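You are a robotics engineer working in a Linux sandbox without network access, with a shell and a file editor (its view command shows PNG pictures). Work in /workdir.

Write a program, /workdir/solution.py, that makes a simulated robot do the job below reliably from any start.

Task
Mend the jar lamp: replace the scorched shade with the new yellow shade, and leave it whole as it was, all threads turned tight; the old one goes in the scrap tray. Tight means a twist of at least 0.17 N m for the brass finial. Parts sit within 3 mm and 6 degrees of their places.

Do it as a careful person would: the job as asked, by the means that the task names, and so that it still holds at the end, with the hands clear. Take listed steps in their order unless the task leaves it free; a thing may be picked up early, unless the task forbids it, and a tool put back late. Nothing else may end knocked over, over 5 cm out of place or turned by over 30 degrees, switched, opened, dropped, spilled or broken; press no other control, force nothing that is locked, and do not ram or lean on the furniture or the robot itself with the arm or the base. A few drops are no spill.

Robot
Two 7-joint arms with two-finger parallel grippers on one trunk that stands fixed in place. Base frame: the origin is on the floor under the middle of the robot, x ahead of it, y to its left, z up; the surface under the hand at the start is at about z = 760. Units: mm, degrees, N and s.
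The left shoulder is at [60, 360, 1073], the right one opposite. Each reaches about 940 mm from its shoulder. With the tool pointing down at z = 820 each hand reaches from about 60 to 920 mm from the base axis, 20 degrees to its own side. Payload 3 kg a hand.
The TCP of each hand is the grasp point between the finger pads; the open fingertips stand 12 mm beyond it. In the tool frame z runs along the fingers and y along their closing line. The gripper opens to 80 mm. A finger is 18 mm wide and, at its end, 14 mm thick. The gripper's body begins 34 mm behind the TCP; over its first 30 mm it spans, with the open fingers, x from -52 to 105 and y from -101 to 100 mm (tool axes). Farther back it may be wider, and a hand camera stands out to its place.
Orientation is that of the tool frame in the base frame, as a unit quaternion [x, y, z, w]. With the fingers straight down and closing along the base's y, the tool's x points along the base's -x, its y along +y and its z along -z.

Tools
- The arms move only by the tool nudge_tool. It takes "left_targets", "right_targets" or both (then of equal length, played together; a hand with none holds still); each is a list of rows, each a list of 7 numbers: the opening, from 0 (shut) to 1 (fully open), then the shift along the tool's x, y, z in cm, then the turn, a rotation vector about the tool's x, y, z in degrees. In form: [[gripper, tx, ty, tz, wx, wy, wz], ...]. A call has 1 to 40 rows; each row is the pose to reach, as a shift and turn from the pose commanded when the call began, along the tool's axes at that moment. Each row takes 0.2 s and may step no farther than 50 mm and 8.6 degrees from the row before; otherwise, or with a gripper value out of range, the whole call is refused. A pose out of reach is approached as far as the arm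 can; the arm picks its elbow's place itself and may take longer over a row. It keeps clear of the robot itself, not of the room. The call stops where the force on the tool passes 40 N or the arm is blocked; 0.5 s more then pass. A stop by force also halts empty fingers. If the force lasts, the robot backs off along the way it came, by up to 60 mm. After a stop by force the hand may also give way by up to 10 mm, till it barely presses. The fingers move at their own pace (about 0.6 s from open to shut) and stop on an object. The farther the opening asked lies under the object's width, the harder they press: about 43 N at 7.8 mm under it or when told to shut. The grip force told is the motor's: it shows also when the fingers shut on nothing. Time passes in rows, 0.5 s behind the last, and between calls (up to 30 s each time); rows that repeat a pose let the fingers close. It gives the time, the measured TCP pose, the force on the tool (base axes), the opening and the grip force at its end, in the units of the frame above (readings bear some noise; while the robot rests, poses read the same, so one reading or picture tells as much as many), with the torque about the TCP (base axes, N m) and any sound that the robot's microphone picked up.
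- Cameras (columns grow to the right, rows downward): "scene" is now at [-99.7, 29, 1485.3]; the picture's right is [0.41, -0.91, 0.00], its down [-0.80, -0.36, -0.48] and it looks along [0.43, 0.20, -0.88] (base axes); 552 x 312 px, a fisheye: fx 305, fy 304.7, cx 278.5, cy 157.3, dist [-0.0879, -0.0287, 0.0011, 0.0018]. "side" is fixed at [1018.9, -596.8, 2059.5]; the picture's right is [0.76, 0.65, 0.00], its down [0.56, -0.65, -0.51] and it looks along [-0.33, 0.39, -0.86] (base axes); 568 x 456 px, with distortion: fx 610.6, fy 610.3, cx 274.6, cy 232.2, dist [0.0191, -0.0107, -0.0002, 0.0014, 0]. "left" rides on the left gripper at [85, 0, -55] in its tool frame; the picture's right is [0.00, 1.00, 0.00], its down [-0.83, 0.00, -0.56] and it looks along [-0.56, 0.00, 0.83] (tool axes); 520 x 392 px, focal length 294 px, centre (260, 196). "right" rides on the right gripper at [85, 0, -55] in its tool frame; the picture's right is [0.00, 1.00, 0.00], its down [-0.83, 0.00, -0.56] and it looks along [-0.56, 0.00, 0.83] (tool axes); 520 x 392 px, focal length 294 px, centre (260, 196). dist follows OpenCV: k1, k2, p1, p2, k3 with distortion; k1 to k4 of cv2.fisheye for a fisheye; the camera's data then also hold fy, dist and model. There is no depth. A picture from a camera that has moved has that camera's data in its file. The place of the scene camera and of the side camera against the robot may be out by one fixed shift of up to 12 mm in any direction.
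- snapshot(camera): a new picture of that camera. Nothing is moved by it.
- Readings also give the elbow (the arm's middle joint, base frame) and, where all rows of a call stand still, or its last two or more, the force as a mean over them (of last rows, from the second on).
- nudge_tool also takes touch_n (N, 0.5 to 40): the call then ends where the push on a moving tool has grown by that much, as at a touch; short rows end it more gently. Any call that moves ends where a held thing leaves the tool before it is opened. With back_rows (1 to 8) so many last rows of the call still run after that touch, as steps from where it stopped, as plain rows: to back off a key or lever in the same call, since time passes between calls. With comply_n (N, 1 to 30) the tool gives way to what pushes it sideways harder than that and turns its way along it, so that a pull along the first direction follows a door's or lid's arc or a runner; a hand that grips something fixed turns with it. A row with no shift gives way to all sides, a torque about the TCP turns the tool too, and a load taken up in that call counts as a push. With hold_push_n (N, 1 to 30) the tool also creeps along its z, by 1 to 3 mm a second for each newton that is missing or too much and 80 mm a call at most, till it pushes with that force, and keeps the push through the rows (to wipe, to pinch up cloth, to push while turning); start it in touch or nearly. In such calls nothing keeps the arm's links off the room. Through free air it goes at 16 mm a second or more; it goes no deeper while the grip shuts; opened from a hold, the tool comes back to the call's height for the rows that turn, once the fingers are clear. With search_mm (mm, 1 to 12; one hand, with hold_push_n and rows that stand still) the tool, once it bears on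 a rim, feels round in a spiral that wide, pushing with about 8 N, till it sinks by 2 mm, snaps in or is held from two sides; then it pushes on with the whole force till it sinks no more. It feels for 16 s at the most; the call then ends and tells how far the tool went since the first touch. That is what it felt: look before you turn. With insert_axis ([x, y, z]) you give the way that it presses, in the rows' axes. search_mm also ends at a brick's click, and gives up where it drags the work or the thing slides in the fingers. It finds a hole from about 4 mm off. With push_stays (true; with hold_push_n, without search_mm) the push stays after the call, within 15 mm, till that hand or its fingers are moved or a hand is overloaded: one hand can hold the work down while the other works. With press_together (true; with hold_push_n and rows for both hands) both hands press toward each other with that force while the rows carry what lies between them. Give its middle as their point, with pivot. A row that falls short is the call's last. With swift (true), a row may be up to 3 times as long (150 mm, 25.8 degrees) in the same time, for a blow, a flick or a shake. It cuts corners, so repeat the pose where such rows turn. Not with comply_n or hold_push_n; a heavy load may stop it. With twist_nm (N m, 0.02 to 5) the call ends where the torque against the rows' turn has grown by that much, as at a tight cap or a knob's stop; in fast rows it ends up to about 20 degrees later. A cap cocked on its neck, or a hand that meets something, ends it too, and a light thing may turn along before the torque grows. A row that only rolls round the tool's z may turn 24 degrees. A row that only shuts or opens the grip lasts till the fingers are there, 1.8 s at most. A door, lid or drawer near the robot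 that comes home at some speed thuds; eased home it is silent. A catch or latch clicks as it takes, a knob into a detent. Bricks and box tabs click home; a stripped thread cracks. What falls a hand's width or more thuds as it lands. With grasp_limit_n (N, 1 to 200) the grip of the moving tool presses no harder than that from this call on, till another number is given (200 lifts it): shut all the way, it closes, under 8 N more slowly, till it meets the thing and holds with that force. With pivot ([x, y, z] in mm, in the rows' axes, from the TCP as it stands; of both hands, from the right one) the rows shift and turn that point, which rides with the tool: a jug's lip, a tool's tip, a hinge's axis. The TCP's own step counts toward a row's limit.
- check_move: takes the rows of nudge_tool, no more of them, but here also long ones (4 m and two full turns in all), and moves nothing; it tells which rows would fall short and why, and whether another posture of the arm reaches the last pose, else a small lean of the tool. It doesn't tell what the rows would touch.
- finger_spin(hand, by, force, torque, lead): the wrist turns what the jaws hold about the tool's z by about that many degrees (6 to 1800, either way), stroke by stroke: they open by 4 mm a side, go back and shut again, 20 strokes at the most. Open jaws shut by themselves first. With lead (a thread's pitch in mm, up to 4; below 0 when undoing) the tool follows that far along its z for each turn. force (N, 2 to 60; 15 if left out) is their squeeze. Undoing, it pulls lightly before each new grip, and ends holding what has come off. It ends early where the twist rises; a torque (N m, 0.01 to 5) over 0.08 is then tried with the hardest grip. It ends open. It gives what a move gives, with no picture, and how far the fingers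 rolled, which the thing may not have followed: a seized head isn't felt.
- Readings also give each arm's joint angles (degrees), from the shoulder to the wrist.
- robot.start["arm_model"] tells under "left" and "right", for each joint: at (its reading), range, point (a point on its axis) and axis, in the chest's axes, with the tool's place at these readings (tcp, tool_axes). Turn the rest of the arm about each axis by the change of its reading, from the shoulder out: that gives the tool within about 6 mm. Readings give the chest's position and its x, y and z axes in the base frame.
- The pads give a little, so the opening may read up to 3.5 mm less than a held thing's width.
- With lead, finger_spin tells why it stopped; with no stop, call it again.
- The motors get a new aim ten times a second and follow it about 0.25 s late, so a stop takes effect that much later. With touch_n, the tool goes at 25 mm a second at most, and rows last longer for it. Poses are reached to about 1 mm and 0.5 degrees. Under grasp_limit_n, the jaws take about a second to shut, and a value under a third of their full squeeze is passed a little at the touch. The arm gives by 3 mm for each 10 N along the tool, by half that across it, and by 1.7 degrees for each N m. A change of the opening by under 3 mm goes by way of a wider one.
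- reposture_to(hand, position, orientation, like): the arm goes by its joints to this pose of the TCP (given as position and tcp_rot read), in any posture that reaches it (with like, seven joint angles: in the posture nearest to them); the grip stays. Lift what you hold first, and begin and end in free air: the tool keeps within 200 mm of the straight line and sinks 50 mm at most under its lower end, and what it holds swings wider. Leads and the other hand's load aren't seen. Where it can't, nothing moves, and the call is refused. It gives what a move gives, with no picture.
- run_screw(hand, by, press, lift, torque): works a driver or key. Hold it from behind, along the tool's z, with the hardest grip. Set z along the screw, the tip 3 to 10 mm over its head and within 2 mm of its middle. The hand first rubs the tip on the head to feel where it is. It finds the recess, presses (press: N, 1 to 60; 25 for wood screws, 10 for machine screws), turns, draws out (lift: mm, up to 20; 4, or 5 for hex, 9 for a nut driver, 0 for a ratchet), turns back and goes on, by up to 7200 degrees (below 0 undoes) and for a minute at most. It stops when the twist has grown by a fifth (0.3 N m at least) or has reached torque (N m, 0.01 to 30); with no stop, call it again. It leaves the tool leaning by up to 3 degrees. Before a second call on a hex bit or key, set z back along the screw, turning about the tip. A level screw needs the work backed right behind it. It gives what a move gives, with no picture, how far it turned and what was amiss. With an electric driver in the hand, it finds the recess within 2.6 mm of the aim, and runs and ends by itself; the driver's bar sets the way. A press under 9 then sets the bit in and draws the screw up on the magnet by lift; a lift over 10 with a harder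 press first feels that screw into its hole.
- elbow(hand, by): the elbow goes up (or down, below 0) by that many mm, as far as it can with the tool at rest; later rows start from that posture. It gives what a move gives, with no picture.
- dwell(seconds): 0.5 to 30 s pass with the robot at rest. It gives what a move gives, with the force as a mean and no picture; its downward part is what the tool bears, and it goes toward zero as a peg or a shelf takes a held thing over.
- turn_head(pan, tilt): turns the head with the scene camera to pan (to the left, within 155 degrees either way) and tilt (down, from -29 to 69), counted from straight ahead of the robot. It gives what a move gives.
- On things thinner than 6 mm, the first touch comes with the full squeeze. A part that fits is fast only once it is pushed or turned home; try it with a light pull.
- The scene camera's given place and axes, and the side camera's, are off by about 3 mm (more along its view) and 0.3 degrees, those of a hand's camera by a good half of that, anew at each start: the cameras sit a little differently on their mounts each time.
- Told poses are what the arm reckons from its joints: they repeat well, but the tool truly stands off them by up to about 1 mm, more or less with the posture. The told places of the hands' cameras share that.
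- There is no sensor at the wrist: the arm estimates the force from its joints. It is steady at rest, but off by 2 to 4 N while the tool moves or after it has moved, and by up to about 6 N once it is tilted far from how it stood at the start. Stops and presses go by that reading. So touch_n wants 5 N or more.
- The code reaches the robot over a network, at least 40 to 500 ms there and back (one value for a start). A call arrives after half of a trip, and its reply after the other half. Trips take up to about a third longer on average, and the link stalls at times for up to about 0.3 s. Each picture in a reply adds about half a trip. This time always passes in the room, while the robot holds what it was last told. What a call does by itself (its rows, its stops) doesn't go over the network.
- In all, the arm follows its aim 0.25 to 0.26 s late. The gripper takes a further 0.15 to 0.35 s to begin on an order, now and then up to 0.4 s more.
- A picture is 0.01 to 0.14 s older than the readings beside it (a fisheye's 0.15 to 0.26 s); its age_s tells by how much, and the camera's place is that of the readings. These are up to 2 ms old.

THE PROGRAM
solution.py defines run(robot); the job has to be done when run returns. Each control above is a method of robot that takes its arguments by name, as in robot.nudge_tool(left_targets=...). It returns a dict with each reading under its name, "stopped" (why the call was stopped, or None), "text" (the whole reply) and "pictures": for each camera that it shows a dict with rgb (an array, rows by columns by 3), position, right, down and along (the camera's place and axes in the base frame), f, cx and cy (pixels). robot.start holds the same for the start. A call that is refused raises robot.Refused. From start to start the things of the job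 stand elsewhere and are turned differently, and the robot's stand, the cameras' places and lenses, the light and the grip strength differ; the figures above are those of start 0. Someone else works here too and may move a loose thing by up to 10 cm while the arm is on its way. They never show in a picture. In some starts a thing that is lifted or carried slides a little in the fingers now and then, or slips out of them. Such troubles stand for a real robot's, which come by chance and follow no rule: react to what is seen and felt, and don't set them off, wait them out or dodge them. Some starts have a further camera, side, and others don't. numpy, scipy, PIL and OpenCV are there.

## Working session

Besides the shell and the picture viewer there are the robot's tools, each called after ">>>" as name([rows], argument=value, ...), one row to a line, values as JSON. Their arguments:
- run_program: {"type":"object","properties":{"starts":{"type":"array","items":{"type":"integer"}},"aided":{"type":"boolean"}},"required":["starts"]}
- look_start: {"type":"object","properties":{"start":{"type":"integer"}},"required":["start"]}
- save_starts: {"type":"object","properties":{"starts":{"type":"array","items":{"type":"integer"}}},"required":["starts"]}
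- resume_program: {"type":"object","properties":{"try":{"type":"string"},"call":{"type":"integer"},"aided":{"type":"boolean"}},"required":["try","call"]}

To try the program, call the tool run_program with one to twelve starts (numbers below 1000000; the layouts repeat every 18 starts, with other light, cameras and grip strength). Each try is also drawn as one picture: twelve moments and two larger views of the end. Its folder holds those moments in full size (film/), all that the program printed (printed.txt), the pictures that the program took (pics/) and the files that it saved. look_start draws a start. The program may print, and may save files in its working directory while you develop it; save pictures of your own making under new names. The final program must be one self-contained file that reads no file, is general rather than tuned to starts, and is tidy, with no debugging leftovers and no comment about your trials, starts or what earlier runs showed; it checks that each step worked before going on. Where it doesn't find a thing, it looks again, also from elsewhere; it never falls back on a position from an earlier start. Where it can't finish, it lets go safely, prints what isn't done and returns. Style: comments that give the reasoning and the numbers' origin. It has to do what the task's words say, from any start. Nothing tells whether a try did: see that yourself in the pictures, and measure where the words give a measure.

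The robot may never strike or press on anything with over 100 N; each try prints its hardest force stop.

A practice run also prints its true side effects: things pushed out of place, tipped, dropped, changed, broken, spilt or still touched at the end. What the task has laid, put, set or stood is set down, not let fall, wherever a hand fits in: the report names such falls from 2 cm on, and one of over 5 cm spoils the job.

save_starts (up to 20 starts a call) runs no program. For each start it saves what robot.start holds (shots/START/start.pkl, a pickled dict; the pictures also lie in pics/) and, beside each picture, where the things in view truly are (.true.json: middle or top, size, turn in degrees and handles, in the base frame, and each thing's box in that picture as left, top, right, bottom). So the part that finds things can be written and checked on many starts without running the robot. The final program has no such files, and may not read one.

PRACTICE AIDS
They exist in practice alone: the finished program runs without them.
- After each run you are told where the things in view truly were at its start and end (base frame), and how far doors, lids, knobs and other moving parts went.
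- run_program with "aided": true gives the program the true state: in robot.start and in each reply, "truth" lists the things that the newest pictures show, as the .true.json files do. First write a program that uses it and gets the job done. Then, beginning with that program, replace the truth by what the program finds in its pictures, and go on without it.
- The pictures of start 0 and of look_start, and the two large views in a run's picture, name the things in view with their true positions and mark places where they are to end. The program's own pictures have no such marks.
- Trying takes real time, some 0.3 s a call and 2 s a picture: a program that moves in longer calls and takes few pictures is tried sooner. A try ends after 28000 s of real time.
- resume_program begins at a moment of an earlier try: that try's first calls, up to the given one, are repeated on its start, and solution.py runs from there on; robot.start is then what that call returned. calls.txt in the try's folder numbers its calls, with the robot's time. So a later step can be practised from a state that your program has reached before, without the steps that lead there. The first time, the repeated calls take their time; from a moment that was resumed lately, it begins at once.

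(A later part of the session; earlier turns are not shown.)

>>> run_program(starts=[412,413,414,415,416,417,418,419,420,421,422,423])

```text
start 412: the program ran to its end; ended at 790 s after 483 calls; force stops 0; side effects: none; picture: runs/033_start412/film.png
truly, at the start (base frame, mm): blue jar lamp middle [611.0, 44.0, 849.0], turned -29.0 degrees; yellow shade middle [642.0, 319.0, 805.0], turned 126.0 degrees; brass finial middle [611.0, 44.0, 944.0], turned -29.0 degrees; scorched shade middle [611.0, 44.0, 890.0], turned -29.0 degrees; scrap tray top [620.0, -255.0, 764.0], turned -103.0 degrees; scrap tray middle [620.0, -255.0, 780.0], turned -103.0 degrees
truly, at the end (base frame, mm): blue jar lamp middle [611.0, 44.0, 849.0], turned -30.0 degrees; yellow shade middle [611.0, 43.0, 890.0], turned 89.0 degrees; brass finial middle [611.0, 44.0, 944.0], turned 78.0 degrees; scorched shade middle [618.0, -256.0, 809.0], turned -29.0 degrees; scrap tray top [620.0, -255.0, 764.0], turned -103.0 degrees
truly, parts that move: peg lever turns from 0 (shut) to 15 (open) degrees: 7.3 at the start, 7.3 to 7.3 on the way, 7.3 at the end; peg lever turns from 0 (shut) to 15 (open) degrees: 7.3 at the start, 7.3 to 7.3 on the way, 7.3 at the end; peg lever turns from 0 (shut) to 15 (open) degrees: -0 at the start, -0 to -0 on the way, -0 at the end; peg lever turns from 0 (shut) to 15 (open) degrees: -0 at the start, -0 to -0 on the way, -0 at the end; kit box lid turns from 0 (shut) to 170 (open) degrees: 0 at the start, 0 to 0 on the way, 0 at the end; peg lever turns from 0 (shut) to 15 (open) degrees: -0 at the start, -0 to -0 on the way, -0 at the end; peg lever turns from 0 (shut) to 15 (open) degrees: -0 at the start, -0 to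 -0 on the way, -0 at the end; peg lever turns from 0 (shut) to 15 (open) degrees: -0 at the start, -0 to -0 on the way, -0 at the end
Done: find the lamp, the yellow shade and the tray.
Done: take the finial off.
Done: put the scorched shade in the tray.
Done: seat the yellow shade on the lamp.
Setback: the finial has been moved.
The finial stood a twist of 0.34 N m.
Done: screw the finial on tight.
Done: check the lamp.
calls 483 views 72 t 789.5

start 413: the program ran to its end; ended at 653 s after 440 calls; force stops 0; side effects: none; picture: runs/033_start413/film.png
truly, at the start (base frame, mm): blue jar lamp middle [749.0, 0.0, 849.0], turned -127.0 degrees; yellow shade middle [650.0, 354.0, 805.0], turned 141.0 degrees; brass finial middle [749.0, 0.0, 944.0], turned -127.0 degrees; scorched shade middle [749.0, 0.0, 890.0], turned -127.0 degrees; scrap tray top [748.0, -321.0, 764.0], turned -84.0 degrees
truly, at the end (base frame, mm): blue jar lamp middle [749.0, 1.0, 849.0], turned -127.0 degrees; yellow shade middle [750.0, 1.0, 890.0], turned -8.0 degrees; brass finial middle [749.0, 1.0, 944.0], turned -162.0 degrees; scorched shade middle [749.0, -321.0, 809.0], turned 75.0 degrees; scrap tray top [748.0, -321.0, 764.0], turned -84.0 degrees
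truly, parts that move: peg lever turns from 0 (shut) to 15 (open) degrees: -0 at the start, -0 to -0 on the way, -0 at the end; peg lever turns from 0 (shut) to 15 (open) degrees: 7.3 at the start, 7.3 to 7.3 on the way, 7.3 at the end; peg lever turns from 0 (shut) to 15 (open) degrees: 7.3 at the start, 7.3 to 7.3 on the way, 7.3 at the end; peg lever turns from 0 (shut) to 15 (open) degrees: -0 at the start, -0 to -0 on the way, -0 at the end; peg lever turns from 0 (shut) to 15 (open) degrees: -0 at the start, -0 to -0 on the way, -0 at the end; peg lever turns from 0 (shut) to 15 (open) degrees: -0 at the start, -0 to -0 on the way, -0 at the end; peg lever turns from 0 (shut) to 15 (open) degrees: -0 at the start, -0 to -0 on the way, -0 at the end; peg lever turns from 0 (shut) to 15 (open) degrees: -0 at the start, -0 to -0 on the way, -0 at the end
Done: find the lamp, the yellow shade and the tray.
Done: take the finial off.
Done: put the scorched shade in the tray.
Done: seat the yellow shade on the lamp.
The finial stood a twist of 0.33 N m.
Done: screw the finial on tight.
Done: check the lamp.
calls 440 views 61 t 653.3

start 414: the program ran to its end; ended at 918 s after 526 calls; force stops 0; side effects: none; picture: runs/033_start414/film.png
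truly, at the start (base frame, mm): blue jar lamp middle [601.0, -41.0, 849.0], turned -105.0 degrees; yellow shade middle [648.0, 373.0, 805.0], turned -134.0 degrees; brass finial middle [601.0, -41.0, 944.0], turned -105.0 degrees; scorched shade middle [601.0, -41.0, 890.0], turned -105.0 degrees; scrap tray top [611.0, -317.0, 764.0], turned -84.0 degrees; tucking tool middle [836.0, 219.0, 765.0], turned -65.0 degrees; scrap tray middle [611.0, -317.0, 780.0], turned -84.0 degrees
truly, at the end (base frame, mm): blue jar lamp middle [598.0, -41.0, 849.0], turned -101.0 degrees; yellow shade middle [598.0, -40.0, 890.0], turned 134.0 degrees; brass finial middle [598.0, -41.0, 944.0], turned 11.0 degrees; scorched shade middle [613.0, -319.0, 809.0], turned -29.0 degrees; scrap tray top [611.0, -317.0, 764.0], turned -84.0 degrees
truly, parts that move: peg lever turns from 0 (shut) to 15 (open) degrees: -0 at the start, -0 to -0 on the way, -0 at the end; peg lever turns from 0 (shut) to 15 (open) degrees: 7.3 at the start, 7.3 to 7.3 on the way, 7.3 at the end; peg lever turns from 0 (shut) to 15 (open) degrees: 7.3 at the start, 7.3 to 7.3 on the way, 7.3 at the end; peg lever turns from 0 (shut) to 15 (open) degrees: -0 at the start, -0 to -0 on the way, -0 at the end; peg lever turns from 0 (shut) to 15 (open) degrees: -0 at the start, -0 to -0 on the way, -0 at the end; peg lever turns from 0 (shut) to 15 (open) degrees: -0 at the start, -0 to -0 on the way, -0 at the end; peg lever turns from 0 (shut) to 15 (open) degrees: -0 at the start, -0 to -0 on the way, -0 at the end; peg lever turns from 0 (shut) to 15 (open) degrees: 7.3 at the start, 7.3 to 7.3 on the way, 7.3 at the end
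Done: find the lamp, the yellow shade and the tray.
Setback: the finial has left the fingers.
Done: take the finial off.
Done: put the scorched shade in the tray.
Done: seat the yellow shade on the lamp.
Setback: the finial has left the fingers.
The finial stood a twist of 0.25 N m.
Done: screw the finial on tight.
Done: check the lamp.
calls 526 views 82 t 917.8

start 415: the program ran to its end; ended at 746 s after 510 calls; force stops 0; side effects: none; picture: runs/033_start415/film.png
truly, at the start (base frame, mm): blue jar lamp middle [638.0, -61.0, 849.0], turned -84.0 degrees; yellow shade middle [540.0, 153.0, 805.0], turned 142.0 degrees; brass finial middle [638.0, -61.0, 944.0], turned -84.0 degrees; scorched shade middle [638.0, -61.0, 890.0], turned -84.0 degrees; scrap tray top [545.0, -354.0, 764.0], turned -99.0 degrees; scrap tray middle [545.0, -354.0, 780.0], turned -99.0 degrees; clothes peg middle [764.0, -330.0, 765.0], turned 60.0 degrees; peg lever middle [771.0, -330.0, 765.0], turned to -0.0 degrees (shut 0.0, open 15.0); clothes peg middle [907.0, -39.0, 910.0], turned 16.0 degrees; clothes peg middle [769.0, -175.0, 765.0], turned 78.0 degrees; peg lever middle [912.0, -44.0, 907.0], turned to 7.3 degrees (shut 0.0, open 15.0)
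truly, at the end (base frame, mm): blue jar lamp middle [640.0, -63.0, 849.0], turned -83.0 degrees; yellow shade middle [640.0, -62.0, 890.0], turned 33.0 degrees; brass finial middle [640.0, -63.0, 944.0], turned 150.0 degrees; scorched shade middle [543.0, -355.0, 809.0], turned -45.0 degrees; scrap tray top [545.0, -354.0, 764.0], turned -99.0 degrees
truly, parts that move: peg lever turns from 0 (shut) to 15 (open) degrees: -0 at the start, -0 to -0 on the way, -0 at the end; peg lever turns from 0 (shut) to 15 (open) degrees: 7.3 at the start, 7.3 to 7.3 on the way, 7.3 at the end; peg lever turns from 0 (shut) to 15 (open) degrees: 7.3 at the start, -0 to 7.3 on the way, -0 at the end; peg lever turns from 0 (shut) to 15 (open) degrees: -0 at the start, -0 to -0 on the way, -0 at the end; peg lever turns from 0 (shut) to 15 (open) degrees: 7.3 at the start, 7.3 to 7.3 on the way, 7.3 at the end; peg lever turns from 0 (shut) to 15 (open) degrees: -0 at the start, -0 to -0 on the way, -0 at the end; peg lever turns from 0 (shut) to 15 (open) degrees: -0 at the start, -0 to -0 on the way, -0 at the end; peg lever turns from 0 (shut) to 15 (open) degrees: -0 at the start, -0 to -0 on the way, -0 at the end
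Done: find the lamp, the yellow shade and the tray.
Done: take the finial off.
Done: put the scorched shade in the tray.
Done: seat the yellow shade on the lamp.
The finial stood a twist of 0.24 N m.
Done: screw the finial on tight.
Done: check the lamp.
calls 510 views 72 t 745.8

start 416: the program ran to its end; ended at 612 s after 450 calls; force stops 0; side effects: none; picture: runs/033_start416/film.png
truly, at the start (base frame, mm): blue jar lamp middle [553.0, 173.0, 849.0], turned -56.0 degrees; yellow shade middle [507.0, 404.0, 805.0], turned -95.0 degrees; brass finial middle [553.0, 173.0, 944.0], turned -56.0 degrees; scorched shade middle [553.0, 173.0, 890.0], turned -56.0 degrees; scrap tray top [543.0, -253.0, 764.0], turned -82.0 degrees; clothes peg middle [857.0, 11.0, 910.0], turned 16.0 degrees; tucking tool middle [736.0, 268.0, 765.0], turned -65.0 degrees; peg lever middle [862.0, 6.0, 907.0], turned to 7.3 degrees (shut 0.0, open 15.0); double-sided tape roll middle [750.0, 470.0, 766.0], turned -90.0 degrees; clothes peg middle [912.0, -141.0, 939.0], turned 26.0 degrees; nozzle cap middle [922.0, 293.0, 934.0], turned -63.0 degrees; peg lever middle [913.0, -135.0, 934.0], turned to 7.3 degrees (shut 0.0, open 15.0); glue nozzle middle [922.0, 293.0, 919.0], turned -63.0 degrees; clothes peg middle [719.0, -125.0, 765.0], turned 78.0 degrees; scrap tray middle [543.0, -253.0, 780.0], turned -82.0 degrees
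truly, at the end (base frame, mm): blue jar lamp middle [553.0, 173.0, 849.0], turned -56.0 degrees; yellow shade middle [553.0, 174.0, 890.0], turned -177.0 degrees; brass finial middle [553.0, 173.0, 944.0], turned -174.0 degrees; scorched shade middle [541.0, -254.0, 809.0], turned -150.0 degrees; scrap tray top [543.0, -253.0, 764.0], turned -82.0 degrees
truly, parts that move: peg lever turns from 0 (shut) to 15 (open) degrees: 7.3 at the start, 7.3 to 7.3 on the way, 7.3 at the end; peg lever turns from 0 (shut) to 15 (open) degrees: 7.3 at the start, 7.3 to 7.3 on the way, 7.3 at the end; peg lever turns from 0 (shut) to 15 (open) degrees: 7.3 at the start, 7.3 to 7.3 on the way, 7.3 at the end; peg lever turns from 0 (shut) to 15 (open) degrees: -0 at the start, -0 to -0 on the way, -0 at the end; peg lever turns from 0 (shut) to 15 (open) degrees: -0 at the start, -0 to -0 on the way, -0 at the end; peg lever turns from 0 (shut) to 15 (open) degrees: -0 at the start, -0 to -0 on the way, -0 at the end; peg lever turns from 0 (shut) to 15 (open) degrees: -0 at the start, -0 to -0 on the way, -0 at the end; peg lever turns from 0 (shut) to 15 (open) degrees: -0 at the start, -0 to -0 on the way, -0 at the end
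Done: find the lamp, the yellow shade and the tray.
Done: take the finial off.
Done: put the scorched shade in the tray.
Done: seat the yellow shade on the lamp.
The finial stood a twist of 0.36 N m.
Done: screw the finial on tight.
Done: check the lamp.
calls 450 views 69 t 611.9

start 417: the program ran to its end; ended at 625 s after 489 calls; force stops 0; side effects: none; picture: runs/033_start417/film.png
truly, at the start (base frame, mm): blue jar lamp middle [505.0, 131.0, 849.0], turned -95.0 degrees; yellow shade middle [607.0, 374.0, 805.0], turned -32.0 degrees; brass finial middle [505.0, 131.0, 944.0], turned -95.0 degrees; scorched shade middle [505.0, 131.0, 890.0], turned -95.0 degrees; scrap tray top [575.0, -190.0, 764.0], turned -113.0 degrees; scrap tray middle [575.0, -190.0, 780.0], turned -113.0 degrees; clothes peg middle [907.0, 11.0, 910.0], turned 16.0 degrees; peg lever middle [912.0, 6.0, 907.0], turned to 7.3 degrees (shut 0.0, open 15.0); clothes peg middle [769.0, -125.0, 765.0], turned 78.0 degrees; peg lever middle [776.0, -123.0, 765.0], turned to -0.0 degrees (shut 0.0, open 15.0); clothes peg middle [962.0, -141.0, 939.0], turned 26.0 degrees; peg lever middle [963.0, -135.0, 934.0], turned to 7.3 degrees (shut 0.0, open 15.0); clothes peg middle [764.0, -280.0, 765.0], turned 60.0 degrees; peg lever middle [771.0, -280.0, 765.0], turned to -0.0 degrees (shut 0.0, open 15.0); clothes peg middle [840.0, -162.0, 774.0], turned 22.0 degrees
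truly, at the end (base frame, mm): blue jar lamp middle [507.0, 129.0, 849.0], turned -95.0 degrees; yellow shade middle [507.0, 129.0, 890.0], turned 143.0 degrees; brass finial middle [507.0, 129.0, 944.0], turned 148.0 degrees; scorched shade middle [575.0, -188.0, 809.0], turned -150.0 degrees; scrap tray top [575.0, -190.0, 764.0], turned -113.0 degrees
truly, parts that move: peg lever turns from 0 (shut) to 15 (open) degrees: 7.3 at the start, 7.3 to 7.3 on the way, 7.3 at the end; peg lever turns from 0 (shut) to 15 (open) degrees: -0 at the start, -0 to -0 on the way, -0 at the end; peg lever turns from 0 (shut) to 15 (open) degrees: 7.3 at the start, 7.3 to 7.3 on the way, 7.3 at the end; peg lever turns from 0 (shut) to 15 (open) degrees: -0 at the start, -0 to -0 on the way, -0 at the end; peg lever turns from 0 (shut) to 15 (open) degrees: 7.3 at the start, 7.3 to 7.3 on the way, 7.3 at the end; peg lever turns from 0 (shut) to 15 (open) degrees: -0 at the start, -0 to -0 on the way, -0 at the end; peg lever turns from 0 (shut) to 15 (open) degrees: -0 at the start, -0 to -0 on the way, -0 at the end; peg lever turns from 0 (shut) to 15 (open) degrees: -0 at the start, -0 to -0 on the way, -0 at the end
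Done: find the lamp, the yellow shade and the tray.
Done: take the finial off.
Done: put the scorched shade in the tray.
Done: seat the yellow shade on the lamp.
The finial stood a twist of 0.36 N m.
Done: screw the finial on tight.
Done: check the lamp.
calls 489 views 71 t 624.9

start 418: the program ran to its end; ended at 587 s after 450 calls; force stops 0; side effects: none; picture: runs/033_start418/film.png
truly, at the start (base frame, mm): blue jar lamp middle [637.0, 215.0, 849.0], turned -110.0 degrees; yellow shade middle [673.0, 424.0, 805.0], turned -96.0 degrees; brass finial middle [637.0, 215.0, 944.0], turned -110.0 degrees; scorched shade middle [637.0, 215.0, 890.0], turned -110.0 degrees; scrap tray top [691.0, -210.0, 764.0], turned -75.0 degrees; scrap tray middle [691.0, -210.0, 780.0], turned -75.0 degrees
truly, at the end (base frame, mm): blue jar lamp middle [638.0, 214.0, 849.0], turned -111.0 degrees; yellow shade middle [637.0, 214.0, 890.0], turned -112.0 degrees; brass finial middle [638.0, 214.0, 944.0], turned 109.0 degrees; scorched shade middle [691.0, -210.0, 809.0], turned 90.0 degrees; scrap tray top [691.0, -210.0, 764.0], turned -75.0 degrees
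truly, parts that move: peg lever turns from 0 (shut) to 15 (open) degrees: 7.3 at the start, 7.3 to 7.3 on the way, 7.3 at the end; peg lever turns from 0 (shut) to 15 (open) degrees: 7.3 at the start, 7.3 to 7.3 on the way, 7.3 at the end; peg lever turns from 0 (shut) to 15 (open) degrees: -0 at the start, -0 to -0 on the way, -0 at the end; peg lever turns from 0 (shut) to 15 (open) degrees: -0 at the start, -0 to -0 on the way, -0 at the end; peg lever turns from 0 (shut) to 15 (open) degrees: -0 at the start, -0 to -0 on the way, -0 at the end; peg lever turns from 0 (shut) to 15 (open) degrees: -0 at the start, -0 to -0 on the way, -0 at the end; peg lever turns from 0 (shut) to 15 (open) degrees: -0 at the start, -0 to -0 on the way, -0 at the end; peg lever turns from 0 (shut) to 15 (open) degrees: 7.3 at the start, 7.3 to 7.3 on the way, 7.3 at the end
Done: find the lamp, the yellow shade and the tray.
Done: take the finial off.
Done: put the scorched shade in the tray.
Done: seat the yellow shade on the lamp.
The finial stood a twist of 0.35 N m.
Done: screw the finial on tight.
Done: check the lamp.
calls 450 views 63 t 587.0

start 419: the program ran to its end; ended at 615 s after 440 calls; force stops 0; side effects: none; picture: runs/033_start419/film.png
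truly, at the start (base frame, mm): blue jar lamp middle [631.0, 14.0, 849.0], turned -109.0 degrees; yellow shade middle [584.0, 277.0, 805.0], turned 73.0 degrees; brass finial middle [631.0, 14.0, 944.0], turned -109.0 degrees; scorched shade middle [631.0, 14.0, 890.0], turned -109.0 degrees; scrap tray top [604.0, -232.0, 764.0], turned -168.0 degrees; scrap tray middle [604.0, -232.0, 780.0], turned -168.0 degrees
truly, at the end (base frame, mm): blue jar lamp middle [631.0, 14.0, 849.0], turned -110.0 degrees; yellow shade middle [631.0, 14.0, 890.0], turned 10.0 degrees; brass finial middle [631.0, 14.0, 944.0], turned -123.0 degrees; scorched shade middle [606.0, -232.0, 809.0], turned -149.0 degrees; scrap tray top [604.0, -232.0, 764.0], turned -168.0 degrees
truly, parts that move: peg lever turns from 0 (shut) to 15 (open) degrees: 7.3 at the start, 7.3 to 7.3 on the way, 7.3 at the end; peg lever turns from 0 (shut) to 15 (open) degrees: 7.3 at the start, 7.3 to 7.3 on the way, 7.3 at the end; peg lever turns from 0 (shut) to 15 (open) degrees: -0 at the start, -0 to -0 on the way, -0 at the end; peg lever turns from 0 (shut) to 15 (open) degrees: -0 at the start, -0 to -0 on the way, -0 at the end; kit box lid turns from 0 (shut) to 170 (open) degrees: 0 at the start, 0 to 0 on the way, 0 at the end; peg lever turns from 0 (shut) to 15 (open) degrees: -0 at the start, -0 to -0 on the way, -0 at the end; peg lever turns from 0 (shut) to 15 (open) degrees: -0 at the start, -0 to -0 on the way, -0 at the end; peg lever turns from 0 (shut) to 15 (open) degrees: -0 at the start, -0 to -0 on the way, -0 at the end
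Done: find the lamp, the yellow shade and the tray.
Done: take the finial off.
Done: put the scorched shade in the tray.
Done: seat the yellow shade on the lamp.
The finial stood a twist of 0.29 N m.
Done: screw the finial on tight.
Done: check the lamp.
calls 440 views 63 t 614.9

start 420: the program ran to its end; ended at 637 s after 443 calls; force stops 0; side effects: none; picture: runs/033_start420/film.png
truly, at the start (base frame, mm): blue jar lamp middle [583.0, 39.0, 849.0], turned -164.0 degrees; yellow shade middle [546.0, 240.0, 805.0], turned -119.0 degrees; brass finial middle [583.0, 39.0, 944.0], turned -164.0 degrees; scorched shade middle [583.0, 39.0, 890.0], turned -164.0 degrees; scrap tray top [592.0, -289.0, 764.0], turned -71.0 degrees; nozzle cap middle [972.0, 243.0, 934.0], turned -63.0 degrees; glue nozzle middle [972.0, 243.0, 919.0], turned -63.0 degrees; clothes peg middle [963.0, -191.0, 939.0], turned 26.0 degrees; tucking tool middle [786.0, 219.0, 765.0], turned -65.0 degrees; peg lever middle [964.0, -185.0, 934.0], turned to 7.3 degrees (shut 0.0, open 15.0); clothes peg middle [907.0, -39.0, 910.0], turned 16.0 degrees; peg lever middle [912.0, -44.0, 907.0], turned to 7.3 degrees (shut 0.0, open 15.0); scrap tray middle [592.0, -289.0, 780.0], turned -71.0 degrees
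truly, at the end (base frame, mm): blue jar lamp middle [582.0, 39.0, 849.0], turned -165.0 degrees; yellow shade middle [582.0, 40.0, 890.0], turned -165.0 degrees; brass finial middle [582.0, 39.0, 944.0], turned 87.0 degrees; scorched shade middle [589.0, -289.0, 809.0], turned 90.0 degrees; scrap tray top [592.0, -289.0, 764.0], turned -71.0 degrees
truly, parts that move: peg lever turns from 0 (shut) to 15 (open) degrees: 7.3 at the start, 7.3 to 7.3 on the way, 7.3 at the end; peg lever turns from 0 (shut) to 15 (open) degrees: 7.3 at the start, 7.3 to 7.3 on the way, 7.3 at the end; peg lever turns from 0 (shut) to 15 (open) degrees: 7.3 at the start, 7.3 to 7.3 on the way, 7.3 at the end; peg lever turns from 0 (shut) to 15 (open) degrees: -0 at the start, -0 to -0 on the way, -0 at the end; peg lever turns from 0 (shut) to 15 (open) degrees: -0 at the start, -0 to -0 on the way, -0 at the end; peg lever turns from 0 (shut) to 15 (open) degrees: -0 at the start, -0 to -0 on the way, -0 at the end; peg lever turns from 0 (shut) to 15 (open) degrees: -0 at the start, -0 to -0 on the way, -0 at the end; peg lever turns from 0 (shut) to 15 (open) degrees: -0 at the start, -0 to -0 on the way, -0 at the end
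Done: find the lamp, the yellow shade and the tray.
Done: take the finial off.
Done: put the scorched shade in the tray.
Done: seat the yellow shade on the lamp.
The finial stood a twist of 0.35 N m.
Done: screw the finial on tight.
Done: check the lamp.
calls 443 views 66 t 637.0

start 421: the program ran to its end; ended at 677 s after 433 calls; force stops 0; side effects: none; picture: runs/033_start421/film.png
truly, at the start (base frame, mm): blue jar lamp middle [586.0, -64.0, 849.0], turned -143.0 degrees; yellow shade middle [618.0, 161.0, 805.0], turned -169.0 degrees; brass finial middle [586.0, -64.0, 944.0], turned -143.0 degrees; scorched shade middle [586.0, -64.0, 890.0], turned -143.0 degrees; scrap tray top [612.0, -307.0, 764.0], turned -86.0 degrees; scrap tray middle [612.0, -307.0, 780.0], turned -86.0 degrees; clothes peg middle [814.0, -380.0, 765.0], turned 60.0 degrees; peg lever middle [821.0, -380.0, 765.0], turned to -0.0 degrees (shut 0.0, open 15.0); clothes peg middle [819.0, -225.0, 765.0], turned 78.0 degrees; peg lever middle [826.0, -223.0, 765.0], turned to -0.0 degrees (shut 0.0, open 15.0); tucking tool middle [836.0, 168.0, 765.0], turned -65.0 degrees
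truly, at the end (base frame, mm): blue jar lamp middle [584.0, -63.0, 849.0], turned -141.0 degrees; yellow shade middle [584.0, -62.0, 890.0], turned 93.0 degrees; brass finial middle [584.0, -63.0, 944.0], turned 108.0 degrees; scorched shade middle [612.0, -309.0, 809.0], turned -150.0 degrees; scrap tray top [612.0, -307.0, 764.0], turned -86.0 degrees
truly, parts that move: peg lever turns from 0 (shut) to 15 (open) degrees: -0 at the start, -0 to -0 on the way, -0 at the end; peg lever turns from 0 (shut) to 15 (open) degrees: -0 at the start, -0 to -0 on the way, -0 at the end; peg lever turns from 0 (shut) to 15 (open) degrees: 7.3 at the start, 7.3 to 7.3 on the way, 7.3 at the end; peg lever turns from 0 (shut) to 15 (open) degrees: 7.3 at the start, 7.3 to 7.3 on the way, 7.3 at the end; peg lever turns from 0 (shut) to 15 (open) degrees: -0 at the start, -0 to -0 on the way, -0 at the end; peg lever turns from 0 (shut) to 15 (open) degrees: -0 at the start, -0 to -0 on the way, -0 at the end; peg lever turns from 0 (shut) to 15 (open) degrees: -0 at the start, -0 to -0 on the way, -0 at the end; peg lever turns from 0 (shut) to 15 (open) degrees: -0 at the start, -0 to -0 on the way, -0 at the end
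Done: find the lamp, the yellow shade and the tray.
Done: take the finial off.
Done: put the scorched shade in the tray.
Done: seat the yellow shade on the lamp.
The finial stood a twist of 0.26 N m.
Done: screw the finial on tight.
Done: check the lamp.
calls 433 views 66 t 676.7

start 422: the program ran to its end; ended at 800 s after 450 calls; force stops 0; side effects: none; picture: runs/033_start422/film.png
truly, at the start (base frame, mm): blue jar lamp middle [696.0, -86.0, 849.0], turned -67.0 degrees; yellow shade middle [629.0, 116.0, 805.0], turned 24.0 degrees; brass finial middle [696.0, -86.0, 944.0], turned -67.0 degrees; scorched shade middle [696.0, -86.0, 890.0], turned -67.0 degrees; scrap tray top [669.0, -391.0, 764.0], turned -70.0 degrees; scrap tray middle [669.0, -391.0, 780.0], turned -70.0 degrees
truly, at the end (base frame, mm): blue jar lamp middle [702.0, -89.0, 849.0], turned -40.0 degrees; yellow shade middle [702.0, -89.0, 890.0], turned -68.0 degrees; brass finial middle [702.0, -89.0, 944.0], turned 0.0 degrees; scorched shade middle [667.0, -391.0, 809.0], turned -165.0 degrees; scrap tray top [669.0, -391.0, 764.0], turned -70.0 degrees
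truly, parts that move: peg lever turns from 0 (shut) to 15 (open) degrees: -0 at the start, -0 to -0 on the way, -0 at the end; peg lever turns from 0 (shut) to 15 (open) degrees: 7.3 at the start, 7.3 to 7.3 on the way, 7.3 at the end; peg lever turns from 0 (shut) to 15 (open) degrees: -0 at the start, -0 to -0 on the way, -0 at the end; peg lever turns from 0 (shut) to 15 (open) degrees: 7.3 at the start, 7.3 to 7.3 on the way, 7.3 at the end; peg lever turns from 0 (shut) to 15 (open) degrees: -0 at the start, -0 to -0 on the way, -0 at the end; peg lever turns from 0 (shut) to 15 (open) degrees: -0 at the start, -0 to -0 on the way, -0 at the end; peg lever turns from 0 (shut) to 15 (open) degrees: -0 at the start, -0 to -0 on the way, -0 at the end; peg lever turns from 0 (shut) to 15 (open) degrees: -0 at the start, -0 to -0 on the way, -0 at the end
Done: find the lamp, the yellow shade and the tray.
Done: take the finial off.
Done: put the scorched shade in the tray.
Done: seat the yellow shade on the lamp.
Setback: the finial has been moved.
The finial stood a twist of 0.28 N m.
Done: screw the finial on tight.
Done: check the lamp.
calls 450 views 62 t 799.5

start 423: the program ran to its end; ended at 615 s after 482 calls; force stops 0; side effects: none; picture: runs/033_start423/film.png
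truly, at the start (base frame, mm): blue jar lamp middle [573.0, 141.0, 849.0], turned -101.0 degrees; yellow shade middle [569.0, 339.0, 805.0], turned -168.0 degrees; brass finial middle [573.0, 141.0, 944.0], turned -101.0 degrees; scorched shade middle [573.0, 141.0, 890.0], turned -101.0 degrees; scrap tray top [539.0, -321.0, 764.0], turned -121.0 degrees; clothes peg middle [912.0, -141.0, 939.0], turned 26.0 degrees; peg lever middle [913.0, -135.0, 934.0], turned to 7.3 degrees (shut 0.0, open 15.0); clothes peg middle [857.0, 11.0, 910.0], turned 16.0 degrees; peg lever middle [862.0, 6.0, 907.0], turned to 7.3 degrees (shut 0.0, open 15.0); front fabric margin middle [902.0, -70.0, 860.0], its own corners [[884.0, 5.0, 797.0], [886.0, 1.0, 794.0], [869.0, -5.0, 793.0], [867.0, -1.0, 796.0]], 37% lying open; peg lever middle [858.0, 15.0, 847.0], turned to 7.3 degrees (shut 0.0, open 15.0); clothes peg middle [853.0, 21.0, 846.0], turned 19.0 degrees; clothes peg middle [719.0, -125.0, 765.0], turned 78.0 degrees; peg lever middle [726.0, -123.0, 765.0], turned to -0.0 degrees (shut 0.0, open 15.0); clothes peg middle [790.0, -162.0, 774.0], turned 22.0 degrees; peg lever middle [796.0, -166.0, 774.0], turned to -0.0 degrees (shut 0.0, open 15.0)
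truly, at the end (base frame, mm): blue jar lamp middle [573.0, 140.0, 849.0], turned -103.0 degrees; yellow shade middle [573.0, 140.0, 890.0], turned 136.0 degrees; brass finial middle [573.0, 140.0, 944.0], turned 99.0 degrees; scorched shade middle [535.0, -322.0, 809.0], turned -150.0 degrees; scrap tray top [539.0, -321.0, 764.0], turned -121.0 degrees
truly, parts that move: peg lever turns from 0 (shut) to 15 (open) degrees: 7.3 at the start, 7.3 to 7.3 on the way, 7.3 at the end; peg lever turns from 0 (shut) to 15 (open) degrees: 7.3 at the start, 7.3 to 7.3 on the way, 7.3 at the end; peg lever turns from 0 (shut) to 15 (open) degrees: 7.3 at the start, 7.3 to 7.3 on the way, 7.3 at the end; peg lever turns from 0 (shut) to 15 (open) degrees: -0 at the start, -0 to -0 on the way, -0 at the end; peg lever turns from 0 (shut) to 15 (open) degrees: -0 at the start, -0 to -0 on the way, -0 at the end; peg lever turns from 0 (shut) to 15 (open) degrees: -0 at the start, -0 to -0 on the way, -0 at the end; peg lever turns from 0 (shut) to 15 (open) degrees: -0 at the start, -0 to -0 on the way, -0 at the end; peg lever turns from 0 (shut) to 15 (open) degrees: -0 at the start, -0 to -0 on the way, -0 at the end
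Done: find the lamp, the yellow shade and the tray.
Done: take the finial off.
Done: put the scorched shade in the tray.
Done: seat the yellow shade on the lamp.
The finial stood a twist of 0.33 N m.
Done: screw the finial on tight.
Done: check the lamp.
calls 482 views 70 t 614.5
```

```bash
cd /workdir; grep -E ">> (loosen|tighten|unscrew|screw_down|comes_off|seat_shade|pick_shade|inspect |grip_head|calibrate)|settle_shade" runs/033_start422/log.txt | cut -c1-120 | head -90
```

```text
[  17.5] >> inspect right scorched shade
[  25.7]     settle_shade 0.82 (695.7,-87.6,934.4) yaw 23.0 tilt 0.2 (0.1s)
[  25.7] >> calibrate right scorched shade
[  30.5]     settle_shade 0.75 (694.8,-87.1,934.3) yaw 23.1 tilt 0.0 (0.1s)
[  37.0]     settle_shade 0.81 (696.5,-87.1,934.4) yaw 23.0 tilt 0.0 (0.1s)
[  43.8]     settle_shade 0.81 (695.4,-85.4,934.6) yaw 23.3 tilt 0.0 (0.1s)
[  46.1] >> unscrew right
[  46.1] >> grip_head right 
[  59.1]     settle_shade 0.63 (695.5,-86.3,934.5) yaw 20.8 tilt 0.0 (0.1s)
[  78.0] >> loosen right 
[  92.3]     settle_shade 0.77 (695.6,-86.5,935.0) yaw 23.1 tilt 0.0 (0.1s)
[  96.4] >> grip_head right 
[ 103.5]     settle_shade 0.74 (695.7,-86.3,935.0) yaw 23.3 tilt 0.0 (0.1s)
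[ 112.8] >> grip_head right 
[ 119.5]     settle_shade 0.73 (695.0,-86.5,934.8) yaw 23.3 tilt 0.0 (0.1s)
[ 127.3] >> grip_head right 
[ 135.6]     settle_shade 0.71 (699.3,-86.9,934.8) yaw 46.8 tilt 0.0 (0.1s)
[ 144.0] >> grip_head right 
[ 150.4]     settle_shade 0.69 (699.8,-88.7,935.0) yaw 49.3 tilt 0.0 (0.1s)
[ 159.9] >> grip_head right 
[ 166.7]     settle_shade 0.68 (700.0,-88.5,934.9) yaw 49.4 tilt 0.0 (0.1s)
[ 175.1] >> grip_head right 
[ 181.8]     settle_shade 0.68 (699.9,-88.5,935.1) yaw 49.5 tilt 0.0 (0.1s)
[ 188.9] >> grip_head right 
[ 195.7]     settle_shade 0.67 (700.6,-89.9,935.2) yaw 51.6 tilt 0.0 (0.1s)
[ 202.8] >> comes_off right
[ 207.8] >> grip_head right 
[ 214.6]     settle_shade 0.67 (701.0,-89.8,935.2) yaw 51.7 tilt 0.1 (0.1s)
[ 221.6] >> comes_off right
[ 262.2] >> inspect right scorched shade
[ 268.4]     settle_shade 0.82 (700.9,-89.6,935.0) yaw 52.0 tilt 0.2 (0.1s)
[ 268.4] >> pick_shade right scorched shade 
[ 282.4]     settle_shade 0.84 (701.3,-89.3,935.2) yaw 51.8 tilt 0.1 (0.1s)
[ 294.1]     settle_shade 0.25 (696.8,-88.7,1036.5) yaw 54.0 tilt 24.1 (0.1s)
[ 294.1]     settle_shade 0.29 (697.5,-89.0,1039.6) yaw 52.5 tilt 14.8 (0.1s)
[ 294.1]     settle_shade 0.42 (697.7,-88.9,1043.9) yaw 52.2 tilt 4.8 (0.1s)
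[ 294.1]     settle_shade 0.69 (700.1,-89.1,1046.8) yaw 52.0 tilt 0.1 (0.1s)
[ 294.1]     settle_shade 0.38 (700.6,-88.9,1049.4) yaw 52.8 tilt 7.1 (0.1s)
[ 294.1]     settle_shade 0.26 (699.3,-88.6,1049.0) yaw 53.2 tilt 14.4 (0.1s)
[ 294.1]     settle_shade 0.13 (693.7,-88.6,1057.2) yaw 52.9 tilt 23.8 (0.1s)
[ 303.4]     settle_shade 0.28 (666.6,-388.4,900.1) yaw -73.1 tilt 23.0 (0.1s)
[ 303.4]     settle_shade 0.34 (665.7,-390.4,906.1) yaw -75.2 tilt 14.4 (0.1s)
[ 303.4]     settle_shade 0.41 (667.4,-388.7,906.2) yaw -74.4 tilt 6.5 (0.1s)
[ 303.4]     settle_shade 0.67 (665.9,-390.2,909.1) yaw -75.2 tilt 0.2 (0.1s)
[ 303.4]     settle_shade 0.38 (665.5,-392.2,912.9) yaw -74.4 tilt 7.2 (0.1s)
[ 303.4]     settle_shade 0.26 (666.6,-390.2,912.0) yaw -74.1 tilt 14.1 (0.1s)
[ 303.4]     settle_shade 0.22 (676.3,-383.4,933.4) yaw -70.8 tilt 23.4 (0.1s)
[ 310.9]     settle_shade 0.29 (667.5,-389.2,844.8) yaw -73.3 tilt 22.6 (0.1s)
[ 310.9]     settle_shade 0.32 (669.2,-388.7,846.8) yaw -74.6 tilt 15.3 (0.1s)
[ 310.9]     settle_shade 0.42 (667.8,-390.0,850.8) yaw -75.9 tilt 7.0 (0.1s)
[ 310.9]     settle_shade 0.66 (666.6,-391.2,854.2) yaw -75.2 tilt 0.1 (0.1s)
[ 310.9]     settle_shade 0.42 (667.0,-391.1,855.1) yaw -75.7 tilt 6.4 (0.1s)
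[ 310.9]     settle_shade 0.26 (667.3,-391.1,857.2) yaw -74.2 tilt 14.9 (0.1s)
[ 310.9]     settle_shade 0.14 (675.4,-382.5,878.7) yaw -73.7 tilt 23.6 (0.1s)
[ 315.2] >> inspect right scorched shade
[ 321.9]     settle_shade 0.85 (666.8,-391.1,854.2) yaw -75.7 tilt 0.2 (0.1s)
[ 330.0] >> inspect right yellow shade
[ 336.5]     settle_shade 0.90 (629.1,116.4,850.2) yaw -5.7 tilt 0.4 (0.1s)
[ 336.5] >> pick_shade right yellow shade 
[ 345.4]     settle_shade 0.93 (629.6,116.5,850.2) yaw -5.5 tilt 0.3 (0.1s)
[ 357.8]     settle_shade 0.27 (625.8,120.6,1037.1) yaw -3.8 tilt 23.1 (0.1s)
[ 357.8]     settle_shade 0.31 (627.5,120.1,1041.4) yaw -4.5 tilt 14.8 (0.1s)
[ 357.8]     settle_shade 0.46 (627.9,118.1,1045.1) yaw -6.0 tilt 5.5 (0.1s)
[ 357.8]     settle_shade 0.68 (628.5,117.7,1047.3) yaw -4.7 tilt 0.5 (0.1s)
[ 357.8]     settle_shade 0.43 (628.5,117.4,1049.2) yaw -5.2 tilt 6.6 (0.1s)
[ 357.8]     settle_shade 0.26 (629.0,116.3,1052.2) yaw -4.5 tilt 16.8 (0.1s)
[ 357.8]     settle_shade 0.18 (621.3,127.9,1064.1) yaw -2.7 tilt 23.8 (0.1s)
[ 357.8] >> seat_shade right 
[ 365.2]     settle_shade 0.25 (706.3,-88.4,1033.0) yaw -92.8 tilt 23.3 (0.1s)
[ 365.2]     settle_shade 0.30 (703.9,-87.5,1037.6) yaw -95.1 tilt 15.0 (0.1s)
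[ 365.2]     settle_shade 0.41 (703.9,-88.7,1039.6) yaw -95.6 tilt 6.9 (0.1s)
[ 365.2]     settle_shade 0.66 (701.7,-89.5,1045.4) yaw -96.2 tilt 0.3 (0.1s)
[ 365.2]     settle_shade 0.41 (701.1,-90.3,1048.5) yaw -95.5 tilt 7.4 (0.1s)
[ 365.2]     settle_shade 0.27 (702.4,-89.7,1048.4) yaw -95.0 tilt 14.9 (0.1s)
[ 365.2]     settle_shade 0.15 (715.7,-83.6,1064.5) yaw -91.6 tilt 24.3 (0.1s)
[ 370.8]     settle_shade 0.23 (704.0,-88.5,986.3) yaw -93.9 tilt 24.1 (0.1s)
[ 370.8]     settle_shade 0.29 (704.4,-88.6,988.9) yaw -94.9 tilt 15.7 (0.1s)
[ 370.8]     settle_shade 0.42 (703.5,-88.9,993.2) yaw -96.1 tilt 7.3 (0.1s)
[ 370.8]     settle_shade 0.68 (701.8,-89.7,996.8) yaw -95.8 tilt 0.2 (0.1s)
[ 370.8]     settle_shade 0.41 (701.7,-90.0,999.5) yaw -95.6 tilt 7.3 (0.1s)
[ 370.8]     settle_shade 0.28 (701.2,-89.9,1000.5) yaw -95.3 tilt 14.5 (0.1s)
[ 370.8]     settle_shade 0.15 (712.1,-82.3,1022.5) yaw -94.2 tilt 23.7 (0.1s)
[ 377.5]     settle_shade 0.25 (705.6,-88.4,923.9) yaw -93.5 tilt 24.5 (0.1s)
[ 377.5]     settle_shade 0.29 (703.0,-89.1,929.5) yaw -94.5 tilt 15.2 (0.1s)
[ 377.5]     settle_shade 0.42 (702.6,-89.1,932.1) yaw -96.0 tilt 6.1 (0.1s)
[ 377.5]     settle_shade 0.66 (701.2,-89.6,935.3) yaw -95.7 tilt 0.4 (0.1s)
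[ 377.5]     settle_shade 0.39 (699.2,-90.4,939.1) yaw -95.7 tilt 7.5 (0.1s)
[ 377.5]     settle_shade 0.26 (701.7,-89.7,938.3) yaw -94.5 tilt 16.0 (0.1s)
[ 377.5]     settle_shade 0.21 (711.9,-81.7,958.1) yaw -94.2 tilt 24.2 (0.1s)
[ 382.3] >> inspect right yellow shade
```

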